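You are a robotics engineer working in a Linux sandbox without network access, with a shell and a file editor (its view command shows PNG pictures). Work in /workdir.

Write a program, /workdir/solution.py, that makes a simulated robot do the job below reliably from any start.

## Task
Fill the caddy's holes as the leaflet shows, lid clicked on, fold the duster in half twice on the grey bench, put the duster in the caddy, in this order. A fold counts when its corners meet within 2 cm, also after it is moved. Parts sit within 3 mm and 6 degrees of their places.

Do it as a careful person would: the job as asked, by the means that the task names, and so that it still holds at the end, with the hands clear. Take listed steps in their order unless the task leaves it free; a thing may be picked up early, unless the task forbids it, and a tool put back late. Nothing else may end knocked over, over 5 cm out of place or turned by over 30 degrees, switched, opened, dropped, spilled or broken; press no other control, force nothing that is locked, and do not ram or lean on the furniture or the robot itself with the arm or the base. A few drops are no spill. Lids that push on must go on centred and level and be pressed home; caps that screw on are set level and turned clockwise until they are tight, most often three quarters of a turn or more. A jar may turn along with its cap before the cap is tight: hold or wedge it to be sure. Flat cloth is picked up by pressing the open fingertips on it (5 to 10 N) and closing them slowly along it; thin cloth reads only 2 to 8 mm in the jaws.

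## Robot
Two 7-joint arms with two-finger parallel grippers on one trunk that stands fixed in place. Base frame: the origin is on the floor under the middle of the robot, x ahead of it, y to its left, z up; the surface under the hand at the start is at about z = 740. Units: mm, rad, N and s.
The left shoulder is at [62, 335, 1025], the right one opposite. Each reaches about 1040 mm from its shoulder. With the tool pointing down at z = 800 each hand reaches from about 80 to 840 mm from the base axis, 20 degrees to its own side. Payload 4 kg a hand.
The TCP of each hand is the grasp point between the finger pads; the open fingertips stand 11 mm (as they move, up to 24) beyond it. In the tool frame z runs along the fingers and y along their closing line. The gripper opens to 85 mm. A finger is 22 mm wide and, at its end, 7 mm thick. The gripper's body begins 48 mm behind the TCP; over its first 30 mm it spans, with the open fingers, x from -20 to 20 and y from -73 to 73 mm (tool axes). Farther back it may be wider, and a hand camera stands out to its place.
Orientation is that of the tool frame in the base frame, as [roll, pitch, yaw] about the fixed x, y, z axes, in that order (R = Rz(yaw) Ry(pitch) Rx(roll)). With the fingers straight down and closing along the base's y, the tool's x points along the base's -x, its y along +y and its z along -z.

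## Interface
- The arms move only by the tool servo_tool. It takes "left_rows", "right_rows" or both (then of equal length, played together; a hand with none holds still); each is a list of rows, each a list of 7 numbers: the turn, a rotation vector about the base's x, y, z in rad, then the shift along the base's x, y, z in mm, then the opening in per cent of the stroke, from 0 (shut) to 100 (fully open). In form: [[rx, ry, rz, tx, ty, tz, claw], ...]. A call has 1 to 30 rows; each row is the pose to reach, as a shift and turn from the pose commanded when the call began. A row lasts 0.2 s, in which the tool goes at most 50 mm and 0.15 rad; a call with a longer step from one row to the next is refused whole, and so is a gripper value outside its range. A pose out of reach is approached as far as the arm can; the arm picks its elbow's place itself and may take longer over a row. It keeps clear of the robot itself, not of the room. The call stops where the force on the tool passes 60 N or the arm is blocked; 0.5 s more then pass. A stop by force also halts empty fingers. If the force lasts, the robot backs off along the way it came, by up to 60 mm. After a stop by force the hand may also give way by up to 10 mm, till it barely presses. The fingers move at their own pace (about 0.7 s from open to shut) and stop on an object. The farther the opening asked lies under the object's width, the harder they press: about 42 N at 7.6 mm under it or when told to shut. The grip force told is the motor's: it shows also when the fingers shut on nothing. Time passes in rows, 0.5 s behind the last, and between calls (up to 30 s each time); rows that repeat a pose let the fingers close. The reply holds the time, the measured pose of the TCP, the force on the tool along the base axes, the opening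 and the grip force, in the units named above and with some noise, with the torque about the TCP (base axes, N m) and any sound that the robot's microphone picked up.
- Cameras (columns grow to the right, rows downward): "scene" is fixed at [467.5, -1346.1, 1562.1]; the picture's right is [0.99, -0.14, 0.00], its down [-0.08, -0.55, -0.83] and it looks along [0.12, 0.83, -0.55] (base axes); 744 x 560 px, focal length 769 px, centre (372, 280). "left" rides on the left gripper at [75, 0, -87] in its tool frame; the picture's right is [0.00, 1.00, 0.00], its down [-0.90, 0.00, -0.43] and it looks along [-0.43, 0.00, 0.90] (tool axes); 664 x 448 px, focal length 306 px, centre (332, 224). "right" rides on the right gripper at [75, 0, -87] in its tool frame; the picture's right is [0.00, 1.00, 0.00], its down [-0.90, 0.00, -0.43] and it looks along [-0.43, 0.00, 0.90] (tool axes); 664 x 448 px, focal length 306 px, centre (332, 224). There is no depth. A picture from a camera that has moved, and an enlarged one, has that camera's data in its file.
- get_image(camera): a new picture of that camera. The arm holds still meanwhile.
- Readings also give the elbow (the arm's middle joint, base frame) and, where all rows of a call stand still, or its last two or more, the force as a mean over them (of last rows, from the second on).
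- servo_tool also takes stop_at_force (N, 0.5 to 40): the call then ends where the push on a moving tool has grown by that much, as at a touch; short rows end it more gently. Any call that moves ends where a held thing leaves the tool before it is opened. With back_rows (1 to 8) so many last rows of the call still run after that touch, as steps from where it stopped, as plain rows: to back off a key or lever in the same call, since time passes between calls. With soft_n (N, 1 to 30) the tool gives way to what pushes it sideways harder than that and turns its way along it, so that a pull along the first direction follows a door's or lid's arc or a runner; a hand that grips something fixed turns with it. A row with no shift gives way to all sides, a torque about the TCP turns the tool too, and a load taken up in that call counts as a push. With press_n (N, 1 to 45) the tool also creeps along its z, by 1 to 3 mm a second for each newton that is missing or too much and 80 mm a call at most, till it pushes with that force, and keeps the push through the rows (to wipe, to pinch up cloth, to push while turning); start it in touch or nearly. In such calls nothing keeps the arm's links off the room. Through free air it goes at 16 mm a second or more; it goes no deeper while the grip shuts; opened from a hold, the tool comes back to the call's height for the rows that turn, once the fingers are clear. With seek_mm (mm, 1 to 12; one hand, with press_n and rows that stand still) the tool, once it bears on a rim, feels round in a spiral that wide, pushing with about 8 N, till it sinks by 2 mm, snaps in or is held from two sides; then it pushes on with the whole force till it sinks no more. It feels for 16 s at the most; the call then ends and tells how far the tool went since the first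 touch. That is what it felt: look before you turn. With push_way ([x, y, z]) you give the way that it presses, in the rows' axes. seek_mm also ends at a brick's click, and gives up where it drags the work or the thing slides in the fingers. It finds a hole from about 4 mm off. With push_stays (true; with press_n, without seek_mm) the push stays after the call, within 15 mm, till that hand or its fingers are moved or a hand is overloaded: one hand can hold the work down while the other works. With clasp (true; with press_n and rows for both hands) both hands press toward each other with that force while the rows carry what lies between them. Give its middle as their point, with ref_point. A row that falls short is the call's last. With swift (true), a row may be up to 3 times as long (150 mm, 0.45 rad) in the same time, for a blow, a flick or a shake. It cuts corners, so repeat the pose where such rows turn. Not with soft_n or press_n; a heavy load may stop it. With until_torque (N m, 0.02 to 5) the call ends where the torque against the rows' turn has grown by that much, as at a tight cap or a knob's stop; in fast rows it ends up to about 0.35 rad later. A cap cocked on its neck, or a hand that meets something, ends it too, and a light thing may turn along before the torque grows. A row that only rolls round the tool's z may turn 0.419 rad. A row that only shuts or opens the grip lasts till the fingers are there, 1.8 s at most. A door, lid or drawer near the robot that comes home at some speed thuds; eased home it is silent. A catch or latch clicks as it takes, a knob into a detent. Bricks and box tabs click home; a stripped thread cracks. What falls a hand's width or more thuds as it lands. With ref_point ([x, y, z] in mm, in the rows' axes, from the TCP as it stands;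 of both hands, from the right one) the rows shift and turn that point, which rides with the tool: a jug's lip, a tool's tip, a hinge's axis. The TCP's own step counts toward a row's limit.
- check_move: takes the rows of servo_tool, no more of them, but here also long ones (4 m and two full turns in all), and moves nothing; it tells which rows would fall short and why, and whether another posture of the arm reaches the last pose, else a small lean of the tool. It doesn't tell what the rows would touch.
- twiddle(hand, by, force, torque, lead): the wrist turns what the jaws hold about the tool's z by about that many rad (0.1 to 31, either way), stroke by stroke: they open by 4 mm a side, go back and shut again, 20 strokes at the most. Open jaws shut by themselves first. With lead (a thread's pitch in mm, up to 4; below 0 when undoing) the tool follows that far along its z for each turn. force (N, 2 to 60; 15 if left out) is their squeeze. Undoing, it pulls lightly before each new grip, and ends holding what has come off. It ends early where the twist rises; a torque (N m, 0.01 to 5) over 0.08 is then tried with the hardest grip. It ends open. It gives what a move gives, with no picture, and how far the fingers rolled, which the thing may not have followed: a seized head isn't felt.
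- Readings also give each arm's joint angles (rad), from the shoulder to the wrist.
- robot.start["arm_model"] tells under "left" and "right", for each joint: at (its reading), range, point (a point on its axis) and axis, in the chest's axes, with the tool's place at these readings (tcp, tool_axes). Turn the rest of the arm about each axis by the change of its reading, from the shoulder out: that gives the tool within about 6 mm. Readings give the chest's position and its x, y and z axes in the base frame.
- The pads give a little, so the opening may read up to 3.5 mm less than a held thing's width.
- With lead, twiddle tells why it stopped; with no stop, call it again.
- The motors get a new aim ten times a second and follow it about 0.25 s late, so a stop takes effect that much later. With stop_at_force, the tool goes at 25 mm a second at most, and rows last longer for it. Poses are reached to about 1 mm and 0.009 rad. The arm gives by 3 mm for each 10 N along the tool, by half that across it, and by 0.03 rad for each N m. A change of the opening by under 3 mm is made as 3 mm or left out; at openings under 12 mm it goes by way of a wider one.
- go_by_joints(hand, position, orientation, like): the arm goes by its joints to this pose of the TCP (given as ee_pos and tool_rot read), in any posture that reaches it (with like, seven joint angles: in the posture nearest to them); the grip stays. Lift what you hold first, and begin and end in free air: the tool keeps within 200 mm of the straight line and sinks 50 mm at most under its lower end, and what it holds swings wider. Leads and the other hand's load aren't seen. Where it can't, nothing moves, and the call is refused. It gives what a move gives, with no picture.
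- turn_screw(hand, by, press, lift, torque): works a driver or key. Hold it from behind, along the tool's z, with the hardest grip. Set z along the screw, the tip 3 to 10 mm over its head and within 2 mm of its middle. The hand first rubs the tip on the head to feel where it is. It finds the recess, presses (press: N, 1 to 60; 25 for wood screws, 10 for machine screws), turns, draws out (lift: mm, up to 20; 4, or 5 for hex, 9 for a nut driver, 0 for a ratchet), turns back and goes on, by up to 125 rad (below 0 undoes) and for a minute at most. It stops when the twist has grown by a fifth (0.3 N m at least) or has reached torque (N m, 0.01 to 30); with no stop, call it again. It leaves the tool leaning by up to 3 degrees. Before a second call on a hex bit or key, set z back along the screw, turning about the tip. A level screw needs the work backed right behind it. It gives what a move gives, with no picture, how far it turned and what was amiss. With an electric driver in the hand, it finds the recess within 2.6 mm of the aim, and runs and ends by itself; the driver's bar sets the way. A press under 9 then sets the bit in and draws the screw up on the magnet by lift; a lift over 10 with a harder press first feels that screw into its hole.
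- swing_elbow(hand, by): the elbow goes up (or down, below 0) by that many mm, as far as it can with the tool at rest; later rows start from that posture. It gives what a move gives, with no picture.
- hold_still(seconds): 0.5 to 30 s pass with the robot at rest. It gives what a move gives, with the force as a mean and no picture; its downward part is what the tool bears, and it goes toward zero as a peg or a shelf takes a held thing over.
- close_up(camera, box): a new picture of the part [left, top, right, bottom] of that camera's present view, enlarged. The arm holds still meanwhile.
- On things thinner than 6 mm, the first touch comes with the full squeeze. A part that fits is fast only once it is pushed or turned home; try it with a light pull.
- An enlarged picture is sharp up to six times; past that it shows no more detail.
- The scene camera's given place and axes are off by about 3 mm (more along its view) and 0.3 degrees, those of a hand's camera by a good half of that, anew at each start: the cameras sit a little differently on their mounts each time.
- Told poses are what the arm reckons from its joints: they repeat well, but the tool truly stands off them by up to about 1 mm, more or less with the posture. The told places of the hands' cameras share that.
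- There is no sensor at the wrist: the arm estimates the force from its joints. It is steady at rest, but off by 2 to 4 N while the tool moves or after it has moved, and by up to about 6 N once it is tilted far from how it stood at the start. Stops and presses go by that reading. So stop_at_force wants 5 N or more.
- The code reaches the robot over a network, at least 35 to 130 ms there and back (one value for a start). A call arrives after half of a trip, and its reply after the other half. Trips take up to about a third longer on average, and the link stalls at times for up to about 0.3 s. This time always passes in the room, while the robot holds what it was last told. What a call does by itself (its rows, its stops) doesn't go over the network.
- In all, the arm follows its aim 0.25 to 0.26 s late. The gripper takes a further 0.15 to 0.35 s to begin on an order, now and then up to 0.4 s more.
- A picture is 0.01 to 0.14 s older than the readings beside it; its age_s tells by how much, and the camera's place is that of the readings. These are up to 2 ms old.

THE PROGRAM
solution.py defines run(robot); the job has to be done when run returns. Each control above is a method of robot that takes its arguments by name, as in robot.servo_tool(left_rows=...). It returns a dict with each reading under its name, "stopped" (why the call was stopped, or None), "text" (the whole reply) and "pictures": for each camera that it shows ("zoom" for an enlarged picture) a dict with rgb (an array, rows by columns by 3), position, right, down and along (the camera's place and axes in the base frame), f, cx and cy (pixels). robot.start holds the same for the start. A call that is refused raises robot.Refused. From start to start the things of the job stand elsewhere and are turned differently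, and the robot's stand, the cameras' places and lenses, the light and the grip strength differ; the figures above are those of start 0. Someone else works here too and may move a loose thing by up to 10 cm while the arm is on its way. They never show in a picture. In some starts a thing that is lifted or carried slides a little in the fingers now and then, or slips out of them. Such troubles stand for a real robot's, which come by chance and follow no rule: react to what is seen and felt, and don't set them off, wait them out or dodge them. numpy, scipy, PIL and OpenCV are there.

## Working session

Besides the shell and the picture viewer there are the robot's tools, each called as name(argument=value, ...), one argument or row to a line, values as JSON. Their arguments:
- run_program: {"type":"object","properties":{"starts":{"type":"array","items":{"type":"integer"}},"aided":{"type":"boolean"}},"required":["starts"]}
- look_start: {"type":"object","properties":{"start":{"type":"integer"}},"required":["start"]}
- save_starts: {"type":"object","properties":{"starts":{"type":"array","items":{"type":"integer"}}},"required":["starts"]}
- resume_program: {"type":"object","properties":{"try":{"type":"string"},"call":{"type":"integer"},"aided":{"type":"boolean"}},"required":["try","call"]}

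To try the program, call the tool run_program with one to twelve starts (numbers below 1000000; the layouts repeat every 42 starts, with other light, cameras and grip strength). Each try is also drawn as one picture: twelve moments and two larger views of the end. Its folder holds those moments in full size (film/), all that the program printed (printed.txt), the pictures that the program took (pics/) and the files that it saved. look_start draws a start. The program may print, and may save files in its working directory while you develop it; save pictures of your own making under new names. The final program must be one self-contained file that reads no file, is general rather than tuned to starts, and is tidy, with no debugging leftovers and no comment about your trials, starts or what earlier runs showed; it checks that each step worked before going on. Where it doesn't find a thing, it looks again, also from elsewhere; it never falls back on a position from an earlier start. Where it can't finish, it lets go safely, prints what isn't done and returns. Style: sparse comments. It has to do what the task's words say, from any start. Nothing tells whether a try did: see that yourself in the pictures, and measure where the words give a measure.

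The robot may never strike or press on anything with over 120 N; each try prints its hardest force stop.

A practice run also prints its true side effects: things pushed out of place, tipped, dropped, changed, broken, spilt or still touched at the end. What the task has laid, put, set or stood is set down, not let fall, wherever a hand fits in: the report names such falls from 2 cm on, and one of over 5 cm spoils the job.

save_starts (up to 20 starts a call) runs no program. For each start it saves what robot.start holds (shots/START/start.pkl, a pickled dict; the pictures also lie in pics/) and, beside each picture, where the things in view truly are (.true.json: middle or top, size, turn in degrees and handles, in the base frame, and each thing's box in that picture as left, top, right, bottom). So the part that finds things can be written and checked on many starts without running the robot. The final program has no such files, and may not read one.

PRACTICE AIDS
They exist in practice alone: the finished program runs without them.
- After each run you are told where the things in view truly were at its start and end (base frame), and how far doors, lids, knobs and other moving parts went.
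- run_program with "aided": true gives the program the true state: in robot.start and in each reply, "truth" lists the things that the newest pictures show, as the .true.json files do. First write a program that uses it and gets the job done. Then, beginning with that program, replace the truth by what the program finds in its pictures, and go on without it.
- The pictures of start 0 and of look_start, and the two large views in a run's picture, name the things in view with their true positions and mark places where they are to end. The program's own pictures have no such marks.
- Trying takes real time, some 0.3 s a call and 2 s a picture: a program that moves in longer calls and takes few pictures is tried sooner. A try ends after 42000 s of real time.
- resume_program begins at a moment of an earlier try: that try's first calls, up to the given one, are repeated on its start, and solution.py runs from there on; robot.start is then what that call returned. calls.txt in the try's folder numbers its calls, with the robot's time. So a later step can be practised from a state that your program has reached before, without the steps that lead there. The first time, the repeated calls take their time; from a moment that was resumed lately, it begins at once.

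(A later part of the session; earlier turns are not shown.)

```bash
cd /workdir && cat src/h_duster.py
```

```text
DRAG = 65.0
OPENING = 62.0
Pass = collections.namedtuple("Pass", "cost spots start goal")


class Duster:
    """Spreads the duster, folds it and puts it away. An edge is a frame whose yaw points off the cloth."""

    def __init__(self, place):
        self.place, self.rig, self.hands = place, place.rig, Hands(place)
        self.middle = place.heap.mean(0) if len(place.heap) else place.bench[:2] - [150, 0]
        place.heap = place.heap[:0]
        self.folds = self.scoops = 0
        self.tried, self.released, self.balked = [], [], []
        self.hold, self.length, self.open_side, self.opposite = {}, CLOTH, None, False
        self.brink = Brink(self.hands)
        self.square = np.array([max(self.brink.x + 30, 290) + HALF, self.brink.wide.y, 0.0])

    def lookout(self, hand, point):
        options = []
        for back, height in itertools.product(np.arange(-120, 500, 40), (440, 380)):
            camera = at(point + [-30, 170 * SIDE[hand]], BENCH_Z + height)
            camera[:2] -= back * unit((camera - SHOULDER[hand])[:2])
            sight = unit(at(point, BENCH_Z) - camera)
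            axes = turn(np.cross(-UP, sight)) @ tool_axes(bearing(camera - SHOULDER[hand]) / 2, 0.2)
            pos = camera - axes @ CAMERA_AT
            options.append((abs(back) / 100 - height / 100 + 30 * max(strain(hand, pos, axes) - 0.7, 0), pos, axes))
        return cheapest(options)[1:]

    def seek(self):
        place = self.place
        for middle in [place.bench[:2] + [x, y] for x in (-200, 20) for y in (0, 380, -380)]:
            with contextlib.suppress(Failed):
                return Outline([place.overlook(middle)], middle)
        raise Failed("the duster was not found")

    def look(self):
        """The duster's outline in two wide views and in two close ones."""
        for _ in range(3):
            aim = self.middle
            self.hands.go({hand: self.lookout(hand, aim) for hand in HANDS}, STROKE)
            try:
                outline = Outline([self.place.picture(hand) for hand in HANDS], aim)
            except Failed:
                outline = self.seek()
            self.middle = outline.middle
            if outline.whole and norm(outline.middle - aim) < 70 or norm(outline.middle - aim) < 20:
                break
        self.brink.sight_rim(outline.views)
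        radius = np.linalg.norm(outline.points - self.middle, axis=1).max() + 15
        z = self.place.ground(self.middle) + CLOTH_Z - BENCH_Z
        close = Outline([self.rig.peer(hand, at(self.middle, z), radius) for hand in HANDS], self.middle, z)
        cnote(self, "LOOK %d area %.2f" % (self.folds, close.area / CLOTH ** 2))
        return outline, close

    def doubt(self, tip):
        return tip.doubt + 0.7 * sum(norm(tip.point - spot) < 55 for spot in self.tried)

    def edge_passes(self, outline):
        """Ways to take the duster by what may be neighbouring corners and lay it out."""
        for first, second in itertools.permutations(outline.tips(), 2):
            chord = norm(second.point - first.point)
            start = at((first.point + second.point) / 2, bearing(second.point - first.point) - math.pi / 2)
            beyond = into(start, outline.points)[0]
            if chord < 160 or beyond.max() > 30 - beyond.min():
                continue
            skew = abs(wrap(first.outward - start[2] + math.pi / 4)) + abs(wrap(second.outward - start[2] - math.pi / 4))
            again = all(any(norm(tip.point - spot) < 80 for spot in self.released) for tip in (first, second))
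            cost = self.doubt(first) + self.doubt(second) + 0.4 * skew + max(0, 280 - chord) / 22 + beyond.max() / 50
            cost += 4 * (chord > CLOTH + 15) + (3 + 9 * self.opposite) * again
            for hands, flip in ((HANDS[::-1], 0), (HANDS, math.pi)):
                yaw = wrap(start[2] + flip)
                spots = {hand: corner_spot(tip, start[2]) for hand, tip in zip(hands, (first, second))}
                if abs(yaw) < 1.9:
                    yield Pass(cost + 0.1 * yaw ** 2, spots, at(start, yaw), ahead(self.square, HALF - 65))

    def choose(self, passes, weight=0.25):
        """The cheapest of these passes that the hands can make, with its plan in place of its spots."""
        best = Pass(math.inf, None, None, None)
        for one in sorted(passes, key=lambda one: one.cost):
            if one.cost < best.cost:
                effort, plan = self.hands.plan(one.spots, {hand: moved(spot, one.start, one.goal) for hand, spot in one.spots.items()})
                balks = sum(norm(one.spots[hand][:2] - spot[:2]) < 45 for hand, spot in self.balked if hand in one.spots)
                best = cheapest([best, one._replace(cost=one.cost + weight * effort + balks, spots=plan)])
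        return best

    def take(self, chosen, slack):
        """Pinches the duster up, drawing the hands together by slack."""
        hands, plan = self.hands, chosen.spots
        if plan is None:
            raise Failed("no hand gets at the duster")
        note("PASS", "".join(h[0] for h in plan), chosen.cost, 0, [tipinfo(self.rig, s[0]) for s in plan.values()], "|", chosen.start, chosen.goal)
        self.balked += [(hand, spot) for hand, (spot, _) in plan.items()]
        hands.go({**PARK, **hands.over(plan, 70)}, hands.opening)
        middle = np.mean([spot[:2] for spot, _ in plan.values()], 0)
        hands.pinch(plan, {hand: slack * unit(middle - spot[:2]) for hand, (spot, _) in plan.items()})
        cnote(self, "lifted")
        self.balked = []
        self.hold = {hand: moved(at(hands.tip(hand), spot[2]), chosen.start, np.zeros(3)) for hand, (spot, _) in plan.items()}

    def stops(self, frame, *steps):
        """The stops for the held edge at these distances ahead of a frame and heights."""
        return [(height, {hand: moved(spot, np.zeros(3), ahead(frame, by)) for hand, spot in self.hold.items()}) for by, height in steps]

    def hoist(self, start, goal, first=1.0):
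        top = self.length + 35
        self.hands.sweep([self.stops(start + t * (goal - start), (0, share * top))[0] for t, share in ((0, first), (0.25, 1), (0.5, 1), (0.75, 1), (1, 1))])

    def set_span(self, span):
        line = self.hold["left"][:2] - self.hold["right"][:2]
        for hand in HANDS:
            self.hold[hand][:2] += SIDE[hand] * (span - norm(line)) / 2 * unit(line)

    def lay_out(self, outline):
        """Takes the duster up by its likeliest corners, takes up the slack between them and trails it onto the bench."""
        hands = self.hands
        hands.opening, self.length = OPENING, CLOTH - OPENING - 8
        chosen = self.choose(self.edge_passes(outline))
        if chosen.cost > 17:
            return self.fetch(outline)
        self.tried = self.tried[-3:] + [spot[:2] for spot, _ in chosen.spots.values()]
        self.take(chosen, 6)
        self.tried, self.released = [], []
        first, rest = ahead(chosen.goal, -self.length - DRAG), 0.86 * self.length
        self.hoist(at((chosen.start[:2] + self.middle) / 2, chosen.start[2]), first, 0.6)
        span = hands.stretch(380)
        self.set_span(span)
        note("span", span)
        hands.sweep(self.stops(chosen.goal, (-self.length - DRAG, self.length + 8), (-rest - 0.3 * DRAG, rest), (-22, 45), (0, 32)), 100)
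        self.set_down(chosen.goal)
        self.opposite = span > CLOTH - 15

    def set_down(self, edge):
        self.middle = self.square[:2]
        self.released = [self.hands.tip(hand)[:2] for hand in self.hold]
        self.hands.release(self.hold, way(edge[2]), 10)

    def corner_passes(self, outline):
        for tip, hand, edge, side in itertools.product(outline.tips(), HANDS, (-1, 1), (-1, 1)):
            swing = wrap(self.square[2] + side * math.pi / 2 - tip.outward)
            goal = ahead(at(self.square, tip.outward + swing), HALF - 10)
            cost = self.doubt(tip) + 0.1 * swing ** 2 + max(0, 50 - self.place.room_on_bench(ahead(goal, -380))) / 40
            yield Pass(cost, {hand: corner_spot(tip, tip.outward + edge)}, at(tip.point - 42 * way(tip.outward), tip.outward), goal)

    def fetch(self, outline):
        """Lifts the duster by one corner and trails it to where both hands get at it."""
        self.hands.opening, self.length = OPENING, 380.0
        chosen = self.choose(self.corner_passes(outline))
        self.take(chosen, 0)
        self.tried = []
        self.hoist(at((chosen.start[:2] + self.middle) / 2, chosen.start[2]), ahead(chosen.goal, -330))
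        self.hands.sweep(self.stops(chosen.goal, (-320, 340), (-22, 45), (0, 32)), 100)
        self.set_down(chosen.goal)

    def near_corners(self, outline):
        """The corners of an edge that lies straight and flat along the bench's front, if there is one."""
        for left, right in itertools.permutations(outline.tips(), 2):
            line = left.point - right.point
            skew = abs(wrap(left.outward - bearing(line) - math.pi / 4)) + abs(wrap(right.outward - bearing(line) - 3 * math.pi / 4))
            if abs(wrap(bearing(line) - math.pi / 2)) < 0.35 and abs(norm(line) - CLOTH + 5) < 16 and skew < 0.6:
                note("near edge", norm(line), left.doubt, right.doubt, skew, tipinfo(self.rig, left.point), tipinfo(self.rig, right.point))
                if max(left.doubt, right.doubt) < 2.2 and norm((left.point + right.point) / 2 - ahead(self.square, -HALF)[:2]) < 120:
                    return {"left": left.point, "right": right.point}
        return None

    def side_edges(self):
        """Places for the open edge of the doubled duster that leave one end of it to the bench's front, with their costs."""
        brink = self.brink
        for back, aside, yaw, side, flip in itertools.product((15, 60), (-60, 0, 60, 120), (-0.25, 0, 0.25), (1, -1), (1, -1)):
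            strip = ahead(np.array([brink.x + back + 100 * abs(yaw), brink.narrow.y + aside, yaw]), HALF)
            edge = ahead(strip + [0, 0, side * math.pi / 2], HALF / 2)
            held = at(edge, yaw + flip * side * math.pi / 2)
            room = self.place.room_on_bench(out_of(edge, lattice(np.linspace(-HALF, 65, 4), np.linspace(-HALF, HALF, 5)))).min()
            cost = back / 200 + abs(aside) / 200 + 3 * abs(yaw) + (max(0, 14 - room) / 14) ** 2
            for height, spots in self.stops(held, (55 * flip, self.length + 10), (-190 * flip, 180), (0, 20)) if cost < 4 else ():
                poses = {hand: carrying(hand, spot, height) for hand, spot in spots.items()}
                cost += sum(effort / 2 + max(0, 10 - self.place.clearance(posed_arm(hand, *pose, 26))) / 4 for hand, (effort, pose) in poses.items())
            yield cost + 9 * (room < -14), edge, held, flip

    def fold(self, corners):
        """Hangs the duster by its near corners, trails the lower half onto the bench and lays the held corners on the others."""
        hands, brink = self.hands, self.brink
        brink.face_to_face()
        self.middle, self.released = np.array([brink.x + 130, brink.wide.y]), []
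        brink.take_edge(corners, 200)
        start, self.length = at((hands.tip("left") + hands.tip("right")) / 2, 0), CLOTH - DEPTH
        self.hold = {hand: np.array([0, hands.span() / 2, -math.pi / 2]) * SIDE[hand] for hand in HANDS}
        cost, edge, held, flip = cheapest(self.side_edges())
        note("X fold", cost, edge, flip)
        self.hoist(ahead(start, 60), ahead(held, 55 * flip))
        cnote(self, "hang")
        steps = (55, self.length + 10), (25, self.length - 40), (-130, 200), (-182, 180), (-170, 132)
        hands.sweep(self.stops(held, *[(by * flip, height) for by, height in steps]), 90)
        self.middle, forward = ahead(edge, -HALF / 2)[:2], way(edge[2])
        cnote(self, "trailed")
        ends = [brink.sight(hand, corner, CLOTH_Z, 90).corner(corner, 60) for hand, corner in zip(HANDS[::-flip], corners_of(edge, CLOTH))]
        note("far", *ends, norm(ends[1] - ends[0]))
        held = at(np.mean(ends, 0), held[2] + wrap(bearing(ends[1] - ends[0]) - math.pi / 2 - edge[2]))
        steps = (-105, 108), (-55, 58), (-DEPTH - 3, 9)
        hands.sweep(self.stops(held, *[(by * flip, height) for by, height in steps]), 70, -0.3 * forward)
        self.folds, self.open_side = 1, "left" if forward[1] > 0 else "right"
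        dev_held(hands)
        hands.release(HANDS, forward, DEPTH)

    def fold_again(self, corners, length):
        with self.brink.side_by_side():
            self.middle = np.array([self.brink.x + 110, self.brink.narrow.y])
            self.brink.take_edge(corners, length, OTHER[self.open_side])
            self.brink.lay_on(length, self.open_side)
            self.folds = 2

    def tray_routes(self, hands=HANDS, slants=np.arange(-0.4, 0.41, 0.1)):
        """Ways to trail the hanging packet over a wall into the tray, as (cost, hand, slant, direction, poses)."""
        brink, tray = self.brink, out_of(self.place.caddy, TRAY_MIDDLE)
        steps = [(-190, 270, 0), (-190, 228, 0), (-140, 200, 0), (-60, 125, -0.1), (35, 50, -0.3), (102 - CORNER_DEPTH, 18, -0.4)]
        for hand, slant in itertools.product(hands, slants):
            upright = leaning(-SIDE[hand] * math.pi / 2, (0, slant))
            first = 2 * brink.effort(hand, (brink.x, brink.narrow.y), upright, (10, 32, 0.5))[0] + 3 * abs(slant)
            for quarter, face in itertools.product((0.5, 1.5, 2.5, 3.5), (0, math.pi)) if first < 4 else ():
                yaw = self.place.caddy[2] + quarter * math.pi / 2
                cost, poses = first + 0.1 * face + 3 * (quarter < 2), []
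                for forward, height, wanted in steps:
                    tip, options = at(tray + forward * way(yaw), CADDY_FLOOR + height), []
                    for tilt in np.arange(-0.5, 0.51, 0.1):
                        axes = turn(yaw * UP) @ rolled(turn(face * UP) @ upright, tilt)
                        pos = tip - fingertip(2) * axes[:, 2]
                        effort = max(strain(hand, pos + at(more * way(yaw), more), axes) for more in (0, 35))
                        options.append((abs(tilt - wanted) + 2 * effort ** 6, pos, axes))
                    more, *pose = cheapest(options)
                    cost += more / 2 + max(0, 12 - self.place.clearance(posed_arm(hand, *pose, 26))) / 3
                    poses.append(tuple(pose))
                hem = out_of(at(tray, yaw), lattice((-210,), (-80, 0, 80), (TRAY_TOP + 10, TRAY_TOP + 150)))
                yield cost + max(0, 15 - self.place.leaflet_distance(hem).min()) / 5, hand, slant, way(yaw), poses

    def stow(self, corner):
        """Takes the folded duster by its open corner and lays it in the tray."""
        place, brink, rig = self.place, self.brink, self.rig
        brink.present(corner)
        self.middle = np.array([brink.x + 80, brink.narrow.y])
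        place.seek_caddy()
        cnote(self, "drawn")
        cost, hand, slant, direction, poses = cheapest(self.tray_routes())
        note("X stow", cost, hand, slant, direction, poses[0][1][:2, 1] @ direction)
        brink.take_corner(hand, slant)
        self.folds = 0
        cnote(self, "hang")
        zoom_scene(rig, self.hands.tip(hand) - 90 * UP, 130)
        below = (self.hands.tip(hand) + lattice((0,), (-50, 0, 50), (-170, -110, -50)) - rig.pos(hand)) @ rig.axes(hand)
        for _ in range(3):
            place.travel(hand, *poses[0], load=np.c_[below, np.full(len(below), 25)])
            planned = place.caddy
            if not place.find_caddy([place.picture(hand)]):
                place.find_caddy([place.picture("scene")])
            if norm((place.caddy - planned)[:2]) < 6:
                break
            direction, poses = cheapest(self.tray_routes([hand], [slant]))[3:]
        self.middle = out_of(place.caddy, TRAY_MIDDLE)
        rig.follow({hand: poses[1:]}, speed=70)
        zoom_scene(rig, at(self.middle, 760), 130)
        self.hands.release([hand], direction, CORNER_DEPTH - 10, 10)
        self.folds = 2
        place.unwind(hand)

    def advance(self):
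        """Looks at the duster and takes it one step on, or back if the last one went wrong; tells whether it is put away."""
        wide, close = self.look()
        frame, size = close.box(0.0)
        in_tray = self.place.ground(frame) != BENCH_Z
        if self.folds == 0 and not in_tray:
            corners = self.near_corners(wide) if self.scoops < 2 else None
            self.scoops = self.scoops + 1 if corners else 0
            dev_neat(self, close, frame, size, bool(corners))
            self.fold(corners) if corners else self.lay_out(wide)
        elif not self.is_neat(close, frame, size):
            closed = [(-1, -1), (1, -1), (-1, 1)][:self.folds + 1]
            self.tried = 2 * [out_of(frame, size / 2 * (u, v * SIDE[self.open_side])) for u, v in closed] * (not in_tray)
            self.folds = 0
            (self.fetch if in_tray else self.lay_out)(wide)
        elif self.folds == 1:
            near = corners_of(ahead(frame + [0, 0, math.pi], size[0] / 2), size[1])
            self.fold_again({hand: close.corner(corner, 60) for hand, corner in zip(HANDS, near)}, size[0])
        elif not in_tray:
            corner = corners_of(ahead(frame, size[0] / 2), size[1])[self.open_side == "left"]
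            self.stow(at(close.corner(corner, 40), corner[2]))
        else:
            return True
        return False

    def is_neat(self, outline, frame, size):
        """Whether the duster has the shape that it should have after its folds."""
        wanted = np.array([(CLOTH, CLOTH), (CLOTH, HALF), (HALF, HALF)][self.folds])
        return dev_neat(self, outline, frame, size, np.abs(size - wanted - 2).max() < 16 and outline.area > 0.955 * size.prod())

    def put_away(self):
        for _ in range(40):
            try:
                if self.advance():
                    return
            except Failed as trouble:
                print(f"{trouble}; trying again")
                dev_trouble(self, trouble)
                self.hands.let_go(self.square[:2])
        raise Failed("the duster could not be folded and put away")
```

```bash
cd /workdir && cat src/a_motion.py
```

```text
import collections
import contextlib
import copy
import itertools
import math

import cv2
import numpy as np
from scipy import ndimage, optimize
from scipy.spatial.transform import Rotation

HANDS = ("left", "right")
OTHER = {"left": "right", "right": "left"}
SIDE = {"left": 1.0, "right": -1.0}
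SHOULDER = {"left": np.array([60.0, 330.0, 1025.0]), "right": np.array([60.0, -330.0, 1025.0])}
UPPER_ARM, FOREARM, WRIST_TO_TCP = 421.0, 314.5, 309.5
WRIST_REACH = 712.0
MAST_ROOM = 95.0
STROKE = 85.0
CAMERA_AT = np.array([75.0, 0.0, -87.3])
CAMERA_AXES = np.array([[0.0, 1.0, 0.0], [-0.9022, 0.0, -0.4313], [-0.4313, 0.0, 0.9022]]).T
BENCH_Z = 740.0
UP = np.array([0.0, 0.0, 1.0])


class Failed(Exception):
    """A step that did not work."""


def unit(v):
    v = np.asarray(v, float)
    return v / max(norm(v), 1e-9)


def norm(v):
    return math.hypot(*v)


def wrap(a, period=2 * math.pi):
    return (a + period / 2) % period - period / 2


def at(xy, z):
    return np.array([xy[0], xy[1], z], float)


def way(angle):
    return np.array([math.cos(angle), math.sin(angle)])


def bearing(v):
    return math.atan2(v[1], v[0])


def across(v):
    return np.array([-v[1], v[0]])


def turn(vector):
    return Rotation.from_rotvec(vector).as_matrix()


def tool_axes(heading, pitch=0.0):
    """Fingers down with the camera towards heading; pitch swings the fingertips that way."""
    c, s, cp, sp = math.cos(heading), math.sin(heading), math.cos(pitch), math.sin(pitch)
    return np.array([[c * cp, s, c * sp], [s * cp, -c, s * sp], [sp, 0.0, -cp]])


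def leaning(heading, lean):
    """Like tool_axes, with the fingertips swung along the level vector lean by its length."""
    return turn([lean[1], -lean[0], 0.0]) @ tool_axes(heading)


def split_axes(axes):
    """The heading and the lean of a tool orientation."""
    z = axes[:, 2]
    lean = unit(z[:2]) * math.atan2(norm(z[:2]), -z[2])
    return math.atan2(axes[1, 0] + axes[0, 1], axes[0, 0] - axes[1, 1]), lean


def wrist_of(hand, pos, axes):
    return np.asarray(pos) - WRIST_TO_TCP * axes[:, 2] - SHOULDER[hand]


def wrist_roll(hand, pos, axes, joints=None):
    """How far the camera is turned from pointing away from the shoulder."""
    spin, bend, roll = (plain_posture(hand, pos, axes) if joints is None else joints)[4:]
    rough = -SIDE[hand] * (roll + spin * max(math.cos(bend), 0))
    return rough + wrap(split_axes(axes)[0] - bearing(wrist_of(hand, pos, axes)) - rough)


def hinge(index, angle):
    """The turn of one joint: even joints roll about the link, odd ones bend it."""
    c, s = math.cos(angle), math.sin(angle)
    return np.array([[c, 0, s], [0, 1, 0], [-s, 0, c]] if index % 2 else [[c, -s, 0], [s, c, 0], [0, 0, 1]])


def senses(hand):
    return np.array([-SIDE[hand], 1, SIDE[hand], 1, SIDE[hand], 1, SIDE[hand]])


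def chain(hand, joints):
    """The places and axes of an arm's joints, and the pose of its tool."""
    frame, point, points, axes = np.eye(3), SHOULDER[hand], [], []
    for index, (sense, length) in enumerate(zip(senses(hand), (0, 0, UPPER_ARM, 0, FOREARM, 0, WRIST_TO_TCP))):
        points.append(point)
        axes.append(sense * frame[:, 2 - index % 2])
        frame = frame @ hinge(index, sense * joints[index])
        point = point + length * frame[:, 2]
    return np.array(points), np.array(axes), point, frame * [-1, -1, 1]


def rehearse(hand, joints, poses):
    """The postures that an arm takes on its way through these closely spaced poses."""
    postures = []
    for pos, axes in poses:
        for _ in range(2):
            points, hinges, tcp, tool = chain(hand, joints)
            jacobian = np.r_[np.cross(hinges, tcp - points).T / 1000, hinges.T]
            error = np.r_[(pos - tcp) / 1000, np.cross(tool.T, axes.T).sum(0) / 2]
            joints = joints + jacobian.T @ np.linalg.solve(jacobian @ jacobian.T + 1e-4 * np.eye(6), error)
        postures.append(joints)
    return postures


def ball_joint(frame):
    """The roll, bend and roll that make up a turn."""
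    return bearing(frame[:, 2]), math.acos(max(-1, min(1, frame[2, 2]))), math.atan2(frame[2, 1], -frame[2, 0])


def plain_posture(hand, pos, axes, swivel=0.0):
    """The joint angles for a pose with the elbow straight up, or swung outward by swivel."""
    wrist = wrist_of(hand, pos, axes)
    span, rise = norm(wrist), math.atan2(wrist[2], norm(wrist[:2]))
    lift, dip = (math.acos(max(-1, min(1, (a * a + span * span - b * b) / (2 * a * span))))
                 for a, b in ((UPPER_ARM, FOREARM), (FOREARM, UPPER_ARM)))
    shoulder = bearing(wrist), math.pi / 2 - rise - lift, 0
    upper = hinge(0, shoulder[0]) @ hinge(1, shoulder[1])
    if swivel:
        upper = turn(-SIDE[hand] * swivel * unit(wrist)) @ upper
        shoulder = ball_joint(upper)
    return senses(hand) * [*shoulder, lift + dip, *ball_joint((upper @ hinge(1, lift + dip)).T @ axes * [-1, -1, 1])]


def backhand_posture(hand, pos, axes, swivel):
    """Like plain_posture, with the wrist bent the other way."""
    return wrap(plain_posture(hand, pos, axes, swivel) * [1, 1, 1, 1, 1, -1, 1] + [0, 0, 0, 0, math.pi, 0, math.pi])


def joint_strain(joints):
    """Zero for an easy posture, one or more near the end of a joint's range or with a joint stretched straight."""
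    swing, shoulder, twist, elbow, spin, bend, roll = joints
    return max(0.0, 1 + max((0.51 - elbow) / 0.53, (elbow - 2.46) / 0.14, (0.2 - bend) / 0.25, (bend - 1.96) / 0.2,
                            (abs(roll) - 2.6) / 0.7, (max(abs(spin), abs(twist), abs(swing) + 0.6) - 2.5) / 0.8))


def strain(hand, pos, axes):
    wrist, joints = wrist_of(hand, pos, axes), plain_posture(hand, pos, axes)
    return max(joint_strain(joints), 1 + (norm(wrist) - WRIST_REACH) / 70, 1 + (170 - norm(wrist[:2])) / 60,
               1 + (0.06 - joints[1]) / 0.15, 1 + (MAST_ROOM - norm((wrist + SHOULDER[hand])[:2])) / 60)


def fingertip(width):
    """How far the fingertips stand beyond the TCP at this opening."""
    return math.sqrt(57.15 ** 2 - (width / 2 - 4.9) ** 2) - 32.4


def eased(count):
    t = np.arange(1, count + 1) / count
    return 0.5 * t + 0.25 * (1 - np.cos(math.pi * t))


class Rig:
    """The robot's arms and cameras, in absolute poses and millimetres of opening."""

    def __init__(self, robot):
        self.robot = robot
        self.state = dict(robot.start)
        self.claw = {hand: STROKE for hand in HANDS}
        self.mount = {hand: np.zeros(3) for hand in HANDS}
        self.cast = {}
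        self.lens = {}
        self.sounds = ""

    def call(self, name, **arguments):
        try:
            reply = getattr(self.robot, name)(**arguments)
        except self.robot.Refused as refusal:
            raise Failed(f"the robot refused {name}") from refusal
        self.state.update(reply)
        self.sounds += str(reply.get("heard", ""))
        return reply

    def pos(self, hand):
        return np.array(self.state[hand + "_ee_pos"], float)

    def axes(self, hand):
        return Rotation.from_euler("xyz", self.state[hand + "_tool_rot"]).as_matrix()

    def width(self, hand):
        return self.state[hand + "_width"]

    def force(self, hand):
        return np.array(self.state[hand + "_ft_force"], float)

    def joints(self, hand):
        return np.array(self.state[hand + "_joint angles"], float)

    def roll(self, hand):
        return wrist_roll(hand, self.pos(hand), self.axes(hand), self.joints(hand))

    def play(self, tracks, **options):
        """Runs lists of (position, axes, opening), one for each hand, at five a second."""
        count = len(next(iter(tracks.values())))
        origin = {hand: (self.pos(hand), self.axes(hand)) for hand in tracks}
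        for first in range(0, count, 30):
            rows = {}
            for hand, track in tracks.items():
                pos, axes = origin[hand]
                part = track[first:first + 30]
                rows[hand + "_rows"] = [
                    [*map(float, Rotation.from_matrix(r @ axes.T).as_rotvec()), *map(float, p - pos),
                     float(np.clip(100 * w / STROKE, 0, 100))] for p, r, w in part]
                origin[hand] = part[-1][:2]
                self.claw[hand] = part[-1][2]
            reply = self.call("servo_tool", **rows, **options)
            if reply["stopped"]:
                break
        return reply

    def leg(self, hand, start, goal, roll):
        """The straight way between two poses that keeps the wrist in range, and its length in rows."""
        heading, lean = split_axes(start[1])
        goal_heading, goal_lean = split_axes(goal[1])
        swing = wrap(bearing(wrist_of(hand, *goal)) - bearing(wrist_of(hand, *start)))
        rough = wrist_roll(hand, *goal) - roll + swing
        spin = wrap(goal_heading - heading)
        if abs(spin) > 0.15:
            spin = rough + wrap(spin - rough)

        def pose(t):
            return start[0] + t * (goal[0] - start[0]), leaning(heading + t * spin, lean + t * (goal_lean - lean))
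        return pose, norm(goal[0] - start[0]), abs(spin) + norm(goal_lean - lean)

    def legs(self, hand, goals):
        start, roll = (self.pos(hand), self.axes(hand)), self.roll(hand)
        for pos, axes in goals:
            goal = start[0] if pos is None else np.asarray(pos, float), start[1] if axes is None else axes
            yield self.leg(hand, start, goal, roll)
            start, roll = goal, wrist_roll(hand, *goal) if axes is not None else roll

    def poses_along(self, hand, goals):
        return [pose(t) for pose, length, angle in self.legs(hand, goals)
                for t in np.linspace(0, 1, 2 + int(length / 20 + angle / 0.2))]

    def follow(self, routes, claws=None, speed=185.0, **options):
        """Takes the hands together through their lists of (position, axes); None keeps what a hand has."""
        tracks = {hand: [] for hand in routes}
        claws = {**self.claw, **{hand: w for hand, w in (claws or {}).items() if w is not None}}
        for legs in zip(*(self.legs(hand, goals) for hand, goals in routes.items())):
            count = max(math.ceil(max(length / (0.2 * speed), angle / 0.112, 1)) for _, length, angle in legs)
            for hand, (pose, _, _) in zip(routes, legs):
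                tracks[hand] += [(*pose(t), claws[hand]) for t in eased(count)]
        return self.play(tracks, **options)

    def move(self, hand, pos=None, axes=None, claw=None, **options):
        return self.follow({hand: [(pos, axes)]}, {hand: claw}, **options)

    def shift(self, hand, by, **options):
        return self.move(hand, self.pos(hand) + by, **options)

    def jaws(self, openings, rows=1, **options):
        """Takes the jaws of each hand to an opening, evenly over so many rows."""
        tracks = {hand: [(self.pos(hand), self.axes(hand), w)
                         for w in np.linspace(self.claw[hand], goal, rows + 1)[1:]]
                  for hand, goal in openings.items()}
        return self.play({hand: track + track[-1:] * 2 for hand, track in tracks.items()}, **options)

    def look(self, camera, box=None):
        if box is None:
            picture = self.call("get_image", camera=camera)["pictures"][camera]
        else:
            picture = self.call("close_up", camera=camera, box=[int(b) for b in box])["pictures"]["zoom"]
        return self.view_of(camera, picture)

    def peer(self, hand, point, radius):
        """An enlarged picture from a hand of what lies round a point."""
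        local = CAMERA_AXES.T @ (self.axes(hand).T @ (point - self.pos(hand)) - CAMERA_AT)
        lens = self.lens[hand]
        half = np.minimum(lens.size / lens.size[1] * max(radius * lens.f / local[2], 40), lens.size / 2)
        middle = np.clip(lens.f * local[:2] / local[2] + lens.centre, half, lens.size - half)
        return self.look(hand, [*(middle - half), *(middle + half)])

    def unwind(self, hand, pos, axes, posture=None):
        """Goes to a pose by the joints, into a posture or else with the elbow up."""
        posture = plain_posture(hand, pos, axes) if posture is None else posture
        self.call("go_by_joints", hand=hand, position=[float(p) for p in pos], like=posture.tolist(),
                  orientation=[float(a) for a in Rotation.from_matrix(axes).as_euler("xyz")])

    def is_at(self, hand, pos, axes, within=6.0):
        return norm(self.pos(hand) - pos) < within and Rotation.from_matrix(self.axes(hand) @ axes.T).magnitude() < 0.05

    def view_of(self, camera, picture):
        view = View(picture, self.cast.get(camera))
        if camera in HANDS:
            view.ride(self.pos(camera), self.axes(camera), self.width(camera), self.mount[camera])
            self.lens.setdefault(camera, view)
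        return view
```

```bash
cd /workdir && cat src/d_parts.py
```

```text
PITCHES = (0.0, 0.2, -0.2, 0.4, -0.35, 0.6)
CAN_TOP = CADDY_FLOOR + 42
LID_SEAT = CADDY_FLOOR + 34.5
HOVER = 56.0


def grip_point(name, pose, axes):
    """Where the TCP is when it holds a part that rests in this pose."""
    width, height, depth = GRIPS[name]
    above_ground = width / 2 if is_lying(pose[1]) else height
    depth = min(depth, (above_ground - 1.5 - 9 * abs(axes[2, 0])) / -axes[2, 2])
    return pose[0] + height * pose[1][:, 2] - (fingertip(width) - depth) * axes[:, 2]


def headroom(name, axes):
    """How far a hand rises from its grip to be clear of a part."""
    return (GRIPS[name][0] / 2 if is_lying(axes) else SIZES[name][1] - GRIPS[name][1]) + 42


def heading_of(axes):
    return bearing(across(axes[:, 1]))


def cheapest(options):
    best = min(options, key=lambda option: option[0], default=None)
    if best is None:
        raise Failed("the arms have no way to do it")
    return best


class Filler:
    """Puts the parts into the caddy. A hold is a part's pose in the tool frame."""

    def __init__(self, place):
        self.place, self.rig = place, place.rig
        self.hand = self.part = self.hold = self.source = self.lost_at = None
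        self.fell = self.upside_down = False
        self.empty, self.fitted = [], set()

    def seat(self, name):
        if name == "lid":
            return at(self.place.parts["can"][0], LID_SEAT), turn(self.place.caddy[2] * UP)
        return at(out_of(self.place.caddy, HOLES[name]), CADDY_FLOOR), turn(self.place.caddy[2] * UP)

    def stance(self, hand, name, pose, pitch, turns=None, seated=False):
        """The cost and the tool axes of the best way to hold a part in this pose, headed by one of turns from its yaw."""
        place = self.place
        outward, yaw = bearing(pose[0] - SHOULDER[hand]), row_of(name, *pose)[2]
        balls = hand_balls(GRIPS[name][0] + (10 if seated else 22))
        parked = placed(hand_balls(STROKE), *PARK[OTHER[hand]])
        options = [(math.inf, None)]
        for swing in turns or np.arange(0, 6.28, math.pi / (2 if name == "bar" else 12)):
            axes = tool_axes(yaw + swing, pitch)
            pos = grip_point(name, pose, axes)
            effort = max(strain(hand, pos, axes), strain(hand, at(pos, 890), axes))
            if effort >= 1:
                continue
            swept = np.concatenate([placed(balls, pos + z * UP, axes) for z in (0, 25, 60)])
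            room = place.clearance(swept, (name, "can") if pose[0][2] > BLOCK_TOP + 12 else (name,), parked)
            if room > 1.5:
                cost = 1.5 * effort ** 2 + 0.15 * abs(wrap(yaw + swing - outward)) + max(0, 12 - room) / 5
                options.append((cost + max(0, 10 - place.heap_distance(swept)) / 6 + 0.3 * seated * abs(math.sin(swing)), axes))
        return cheapest(options)

    def carry_plan(self, hand, name, source, goal, seated=False, turns=None, pitches=PITCHES, tip_by=0.0):
        """The cheapest (cost, hand, axes to pick with, axes to put down with) between two poses."""
        best = (math.inf, hand, None, None)
        for pitch in pitches:
            if 3 * abs(pitch) < best[0]:
                cost, pick = self.stance(hand, name, source, pitch, turns)
                if cost < math.inf:
                    more, put = self.stance(hand, name, goal, pitch + tip_by, None if tip_by else turns, seated)
                    best = cheapest([best, (cost + more + 3 * abs(pitch), hand, pick, put)])
        return best

    def free_spots(self, name):
        """Free places on the bench that both hands get at, the best first."""
        place = self.place
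        spots = lattice(np.arange(320, 700, 20), np.arange(-260, 460, 20), [BENCH_Z])
        room = place.room_on_bench(spots) + 25
        for other, (origin, _) in place.parts.items():
            if other != name:
                room = np.minimum(room, np.linalg.norm(spots[:, :2] - origin[:2], axis=1) - SIZES[other][0])
        if len(place.heap):
            room = np.minimum(room, np.linalg.norm(spots[:, None, :2] - place.heap, axis=2).min(1))
        far = np.max([np.linalg.norm(spots[:, :2] - SHOULDER[hand][:2], axis=1) for hand in HANDS], 0)
        cost = np.maximum(far - 600, 0) / 60 + np.maximum(130 - room, 0) / 30 + np.abs(spots[:, 1]) / 400
        return spots[room > 65][np.argsort(cost[room > 65])]

    def ways_onward(self, name):
        """Plans that take a standing part to its seat, or to where the other hand gets it."""
        source, seat = self.place.parts[name], self.seat(name)
        plans = [(*self.carry_plan(hand, name, source, seat, True), None) for hand in HANDS]
        if cheapest(plans)[0] > 4:
            for spot, hand in itertools.product(self.free_spots(name)[:12:6], HANDS):
                last = nearer_hand(seat[0])
                goal = spot, turn(bearing(spot - SHOULDER[last]) * UP)
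                cost, *first = self.carry_plan(hand, name, source, goal)
                if cost < math.inf and norm(spot - source[0]) > 40:
                    plans.append((cost + 2 + self.carry_plan(last, name, goal, seat, True)[0], *first, goal))
        return plans

    def ways_up(self, name):
        """Plans that stand a lying part up, or lay it where that can be done."""
        source, plans = self.place.parts[name], []
        for spot, hand in itertools.product(self.free_spots(name)[:24:8], HANDS):
            outward = bearing(spot - SHOULDER[hand])
            upright = spot, turn(outward * UP)
            laid = pose_of(resting(name, self.place.ground, True), at(spot, outward + math.pi))
            for swing, pitches, tip_by in ((math.pi, (0.9, 1.05), -math.pi / 2), (0.0, (-0.55, -0.7), math.pi / 2)):
                plans.append((*self.carry_plan(hand, name, source, upright, False, [swing], pitches, tip_by), upright))
                cost, *rest = self.carry_plan(hand, name, source, laid, False, [swing])
                plans.append((cost + 8, *rest, laid))
        return plans

    def sight(self, hand, name, seated=False):
        """Looks closely at a resting part and takes its exact place."""
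        place = self.place
        origin, axes = place.parts[name]
        lying, known = is_lying(axes), row_of(name, origin, axes)
        view = self.rig.peer(hand, origin + SIZES[name][1] * 0.6 * axes[:, 2], 55).without([], place.heap)
        poses = resting(name, place.ground, True) if lying else standing(origin[2])
        spin = 0.04 if lying else 0.07 * (name == "bar")
        rows = lattice(np.arange(-15, 16, 2.5), np.arange(-15, 16, 2.5), np.arange(-12, 13, 3) * spin if spin else [0])
        row, score = search(SHAPES[name].above(BLOCK_TOP - origin[2] if seated else -1), [view], poses, known + rows, (1, 1, spin), 1.5, 0.4, 2)
        note("sight", name, row, score, row - known)
        found = score > (0.2 if seated else 0.27)
        if found:
            place.parts[name] = pose_of(poses, row)
        return found

    def settle(self, hand, pos, axes):
        """Takes out what is left between the hand and a pose."""
        rig = self.rig
        if norm(rig.pos(hand) - pos) > 0.35 or Rotation.from_matrix(rig.axes(hand) @ axes.T).magnitude() > 0.006:
            rig.move(hand, pos, axes, speed=40)

    def pick(self, hand, name, axes):
        place, rig = self.place, self.rig
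        width, planned = GRIPS[name][0], place.parts[name]
        above = grip_point(name, planned, axes) + headroom(name, planned[1]) * UP
        place.travel(hand, above, axes, claw=min(width + 22, STROKE))
        if not self.sight(hand, name):
            raise Failed(f"the {name} is not where it was")
        pose = place.parts[name]
        axes = pose[1] @ planned[1].T @ axes
        pos = grip_point(name, pose, axes)
        rig.move(hand, at(pos, above[2] - 15), axes)
        rig.move(hand, pos, axes, speed=60, stop_at_force=12)
        if rig.pos(hand)[2] > pos[2] + 4:
            raise Failed(f"the fingers met something at the {name}")
        self.settle(hand, pos, axes)
        rig.jaws({hand: width - 10}, 4)
        note("grip", name, rig.width(hand), rig.state[hand + "_finger_force"], rig.pos(hand) - pos)
        self.check_grip(name)
        del place.parts[name]
        self.source = pose, axes
        self.hold = rig.axes(hand).T @ (pose[0] - rig.pos(hand)) * [1, 0, 1], axes.T @ pose[1]
        rig.shift(hand, 26 * UP, speed=80)

    def holds(self, name):
        return abs(self.rig.width(self.hand) - GRIPS[name][0] + 1) < 3.5 and self.rig.claw[self.hand] < GRIPS[name][0] - 5

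    def check_grip(self, name):
        if not self.holds(name):
            raise Failed(f"the {name} is not in the jaws")

    def held_pose(self, hand):
        return self.rig.pos(hand) + self.rig.axes(hand) @ self.hold[0], self.rig.axes(hand) @ self.hold[1]

    def carry(self, hand, name, origin, axes):
        """Brings the held part to a place, and sees how far it has slid down in the fingers."""
        rig, height = self.rig, SIZES[name][1]
        self.check_grip(name)
        load = np.concatenate([part_balls(name, self.hold[0] - sunk * axes[2], self.hold[1]) for sunk in (0, height / 4)])
        self.place.travel(hand, origin - axes @ self.hold[0], axes, load=load)
        self.check_grip(name)
        origin, own = self.held_pose(hand)
        views = [rig.peer(hand, origin + 0.6 * height * own[:, 2], 50)]
        shape, slides = SHAPES[name].above(height - 4), np.arange(-5, 0.55 * height, 0.5)
        poses = origin - np.outer(slides, UP), np.tile(own, (len(slides), 1, 1))
        scores = shape.edge_score(views, *poses, 0.7) * (0.6 + 0.4 * shape.tone_score(views, *poses))
        slid = slides[np.argmax(scores - 0.002 * np.abs(slides) - 0.03 * (np.abs(slides) > 2))]
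        note("slide", name, slid, scores.max(), true_hold(self.rig, hand, name, origin, own))
        if abs(slid) > 2:
            self.hold = self.hold[0] - slid * axes[2], self.hold[1]
            rig.shift(hand, slid * UP, speed=60)

    def sight_caddy(self, hand, name, held):
        """Takes the caddy's exact place from a close view of its holes."""
        place = self.place
        view = self.rig.peer(hand, at(self.seat(name)[0], BLOCK_TOP), 95).without([held] + place.hulls())
        shape = block_shape(PARTS[PARTS.index(name):])
        hole = at(HOLES[name], 0)
        poses = standing(lambda rows: BENCH_Z + rows[:, 3], pivot=hole)
        start = np.array([*out_of(place.caddy, hole)[:2], place.caddy[2], 0])
        rows = start + lattice(np.arange(-12, 13, 3), np.arange(-12, 13, 3), (-0.04, 0, 0.04), [0])
        matches = [search(shape, [view], poses, some, (1, 1, 0.01, 1), 2, 0.5, 2) for some in (start[None], rows)]
        row, score = max(matches, key=lambda match: match[1])
        note("block", name, (row - start) * [1, 1, 57.3, 1], score, shape.edge_score([view], *poses(row[None]), 0.5))
        if score < 0.2 or shape.edge_score([view], *poses(row[None]), 0.5)[0] < 0.48 or abs(row[3]) > 5:
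            raise Failed("the caddy is not where it was")
        place.set_caddy(at(pose_of(poses, row)[0], row[2]))

    def sight_can(self, hand, held):
        origin, axes = self.seat("can")
        view = self.rig.peer(hand, at(origin, CAN_TOP), 55).without([held])
        rim = Shape([(25, 0), (25, 1)]).ring(25, 0, 60, 1).spot("cream", [(8, 0, -4), (0, 12, -4), (0, -12, -4)])
        rows = at(origin, 0) + lattice(np.arange(-12, 13, 2), np.arange(-12, 13, 2), [0])
        row, score = search(rim, [view], standing(CAN_TOP), rows, (1, 1, 0), 1.2, 0.4, 1)
        note("rim", row[:2] - origin[:2], score)
        if score < 0.3:
            raise Failed("the open can is not where it was")
        self.place.parts["can"] = at(row, origin[2]), axes

    def hover_offset(self, name, axes):
        """From its target to where a held part leaves the camera a free view of it."""
        radius, height = SIZES[name]
        ahead, eye = at(way(heading_of(axes)), 0), axes @ (CAMERA_AT - self.hold[0])
        hidden = max(radius + (radius - eye @ ahead) * (HOVER + z) / (eye[2] - z) for z in (0, height))
        return HOVER * UP - (hidden + radius + 8) * ahead

    def insert(self, hand, name, axes):
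        place, rig = self.place, self.rig
        planned = place.caddy[2]
        mouth = CAN_TOP if name == "lid" else BLOCK_TOP
        self.carry(hand, name, at(self.seat(name)[0], mouth) + self.hover_offset(name, axes), axes)
        held = part_hull(name, *self.held_pose(hand), 3)
        if name == "lid":
            self.sight_can(hand, held)
        else:
            self.sight_caddy(hand, name, held)
        axes, seat = turn((place.caddy[2] - planned) * UP) @ axes, self.seat(name)
        home = seat[0] - axes @ self.hold[0]
        entry = home + (mouth - seat[0][2]) * UP
        rig.move(hand, at(home, rig.pos(hand)[2]), axes, speed=90)
        rig.move(hand, entry + 4 * UP, axes, speed=60, stop_at_force=12)
        self.check_grip(name)
        if rig.pos(hand)[2] > entry[2] + 8:
            raise Failed(f"the {name} met something on its way down")
        self.settle(hand, entry + 4 * UP, axes)
        rig.sounds = ""
        rig.move(hand, entry - 6 * UP, axes, speed=15)
        on_rim = rig.pos(hand)[2] > entry[2] - 2.7
        note("entry", name, rig.pos(hand) - entry, rig.force(hand))
        self.check_grip(name)
        if on_rim:
            rig.shift(hand, 3 * UP)
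            self.feel_round(hand)
        elif name != "lid":
            rig.shift(hand, (home[2] - rig.pos(hand)[2]) * UP, speed=20)
        note("home", name, rig.pos(hand) - home, rig.force(hand))
        if rig.pos(hand)[2] > home[2] + (5.5 if name == "lid" else 8):
            self.upside_down = self.fell and name == "lid"
            raise Failed(f"the {name} did not go into its hole")
        self.let_go(hand, name, seat)
        if name == "lid":
            self.press_lid(hand, axes)
        if not self.is_seated(hand, name) and self.missing([name]):
            raise Failed(f"the {name} does not sit in its place")

    def is_seated(self, hand, name):
        parts, seat = self.place.parts, self.seat(name)
        parts[name] = seat
        note("seated?", name, tz(self.rig, name))
        if not self.sight(hand, name, True) or norm(parts[name][0] - seat[0]) > 4.5:
            del parts[name]
        return name in parts

    def missing(self, names):
        """Those of these parts that no slanting look at the block shows in their places."""
        place = self.place
        for tilt in (0.4, 0.3, -0.3):
            if names:
                middle, slant = out_of(place.caddy, HOLES["stick"]), across(way(place.caddy[2]))
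                hand = nearer_hand(middle)
                place.overlook(middle, 280, slant=tilt * slant * math.copysign(1, slant @ (middle - SHOULDER[hand][:2])))
                names = [name for name in names if not self.is_seated(hand, name)]
            if names:
                place.seek_caddy()
        return names

    def feel_round(self, hand):
        self.rig.jaws({hand: self.rig.claw[hand]}, 2, press_n=8, seek_mm=4, push_way=[0, 0, -1])

    def press_lid(self, hand, axes):
        """Presses the middle of the lid with the fingertips, harder and harder till it clicks."""
        rig = self.rig
        clear = rig.pos(hand)
        corner = [-7 * np.sign(round(axes[2, 0], 1)), 0, fingertip(12)]
        touch = self.place.parts["lid"][0] + 12.5 * UP - axes @ corner
        rig.jaws({hand: 12}, 2)
        rig.move(hand, touch + 8 * UP, axes, speed=70)
        rig.move(hand, touch + 2 * UP, axes, speed=12)
        for force in (8, 15, 22, 30, 38, 45):
            if force == 15 and rig.pos(hand)[2] > touch[2] + 3.5:
                self.feel_round(hand)
            if force <= 15 or "snap" not in rig.sounds:
                rig.jaws({hand: 12}, 2, press_n=force, push_way=[0, 0, -1])
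                note("press", force, rig.pos(hand) - touch, rig.force(hand), rig.sounds)
        rig.shift(hand, 15 * UP, speed=40)
        rig.move(hand, clear, axes, claw=70)
        if "snap" not in rig.sounds:
            self.upside_down = self.fell
            raise Failed("the lid did not click on")

    def let_go(self, hand, name, pose):
        self.rig.jaws({hand: GRIPS[name][0] + 10}, 3)
        self.place.parts[name] = pose
        self.rig.shift(hand, headroom(name, pose[1]) * UP, speed=90)

    def set_down(self, hand, name, pose, axes):
        self.carry(hand, name, pose[0] + 30 * UP, axes)
        self.rig.move(hand, pose[0] - axes @ self.hold[0] - 2 * UP, axes, speed=25, stop_at_force=10)
        self.let_go(hand, name, (pose[0], axes @ self.hold[1]))

    def turn_over(self, giver, name, spot):
        """Passes the held part to the other hand, which takes it by its other end and stands it on the spot."""
        place, rig, taker = self.place, self.rig, OTHER[giver]
        width, height, depth = GRIPS[name]
        pitch = math.asin(self.source[1][2, 0]) + math.pi / 2
        self.carry(giver, name, at((min(spot[0], 520), 0), 930), tool_axes(-SIDE[giver] * math.pi / 2, pitch))
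        axes = leaning(0.0, [0, SIDE[giver] * math.pi / 2])
        foot = fingertip(width) - depth + height
        pos = self.held_pose(giver)[0] - (foot - SIZES[name][1]) * axes[:, 2]
        place.travel(taker, pos - 90 * axes[:, 2], axes, claw=width + 20)
        rig.move(taker, pos, axes, speed=60)
        rig.jaws({taker: width - 10}, 4)
        if abs(rig.width(taker) - width) > 4:
            rig.jaws({taker: STROKE})
            rig.shift(taker, -90 * axes[:, 2])
            raise Failed(f"the {name} could not be passed from hand to hand")
        rig.jaws({giver: width + 20}, 3)
        rig.shift(giver, -90 * rig.axes(giver)[:, 2])
        self.hand, self.hold = taker, (foot * UP, tool_axes(0.0).T)
        self.source, self.upside_down = ((spot, np.eye(3)), tool_axes(0.0)), False
        place.park(giver)
        self.set_down(taker, name, *self.source)

    def ways_aside(self, name):
        """Plans that stand a part on a free spot."""
        goals = [(spot, np.eye(3)) for spot in self.free_spots(None)[:12:6]]
        return [(*self.carry_plan(hand, name, self.place.parts[name], goal), goal) for goal in goals for hand in HANDS]

    def advance(self, name):
        """Carries a part one stage on its way, or a neighbour out of the way; tells whether the part is in its place."""
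        parts = self.place.parts
        plans = [(*plan, name) for plan in (self.ways_up if is_lying(parts[name][1]) else self.ways_onward)(name)]
        for other in PARTS[PARTS.index(name) + 1:]:
            blocked = all(plan[0] == math.inf for plan in plans)
            if blocked and other in parts and not is_lying(parts[other][1]) and norm(parts[other][0] - parts[name][0]) < 110:
                plans += [(*plan, other) for plan in self.ways_aside(other)]
        cost, hand, pick, put, goal, name = cheapest(plans + [(math.inf, None, None, None, None, name)])
        note("plan", name, np.array([p[0] for p in plans]), hand, goal is None)
        if cost == math.inf:
            raise Failed(f"no hand can take the {name} to its place")
        self.hand, self.part = hand, name
        self.place.park(OTHER[hand])
        self.pick(hand, name, pick)
        if self.upside_down:
            self.turn_over(hand, name, self.free_spots(name)[0])
        elif goal is not None:
            self.set_down(hand, name, goal, put)
        else:
            self.insert(hand, name, put)
            return True
        return False

    def recover(self, name):
        """Frees the hand after a trouble, and forgets where the part is unless it is in sight."""
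        place, rig, hand = self.place, self.rig, self.hand
        if name not in place.parts:
            self.lost_at = rig.pos(hand)
        rig.shift(hand, max(0.0, 850 - rig.pos(hand)[2]) * UP, speed=60)
        if self.holds(name) and name not in place.parts:
            with contextlib.suppress(Failed):
                self.set_down(hand, name, *self.source)
                self.lost_at = None
        self.fell |= name not in place.parts
        if name in place.parts and not self.sight(hand, name):
            self.forget(name)
        place.seek_caddy()

    def forget(self, name):
        spot = row_of(name, *self.place.parts.pop(name))[:2]
        self.empty.append(spot)
        self.lost_at = spot if self.lost_at is None else self.lost_at

    def fit(self, name):
        self.lost_at, self.empty, self.fell, self.upside_down = None, [], False, False
        if name == "lid" and "can" not in self.fitted:
            raise Failed("the can is not in its hole")
        for _ in range(14):
            self.hand = None
            if name not in self.place.parts:
                self.place.seek_part(name, self.lost_at, self.empty)
            try:
                if self.advance(name):
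                    self.fitted.add(name)
                    return
            except Failed as trouble:
                print(f"{trouble}; trying again")
                note("TROUBLE", trouble)
                if self.hand is None:
                    self.forget(name)
                else:
                    with contextlib.suppress(Failed):
                        self.recover(self.part)
        raise Failed(f"the {name} could not be put in its place")

    def fill(self):
        """Fits the parts in the leaflet's order, and once more those that are not seen in their places."""
        for _ in range(2):
            for name in PARTS:
                try:
                    if name not in self.fitted:
                        self.fit(name)
                except Failed as trouble:
                    print(trouble)
                    note("FAILED", trouble)
            if self.check():
                return

    def check(self):
        """Looks whether all parts sit in the caddy."""
        self.fitted -= set(self.missing([name for name in PARTS[1:] if name in self.fitted]))
        return len(self.fitted) == len(PARTS)
```

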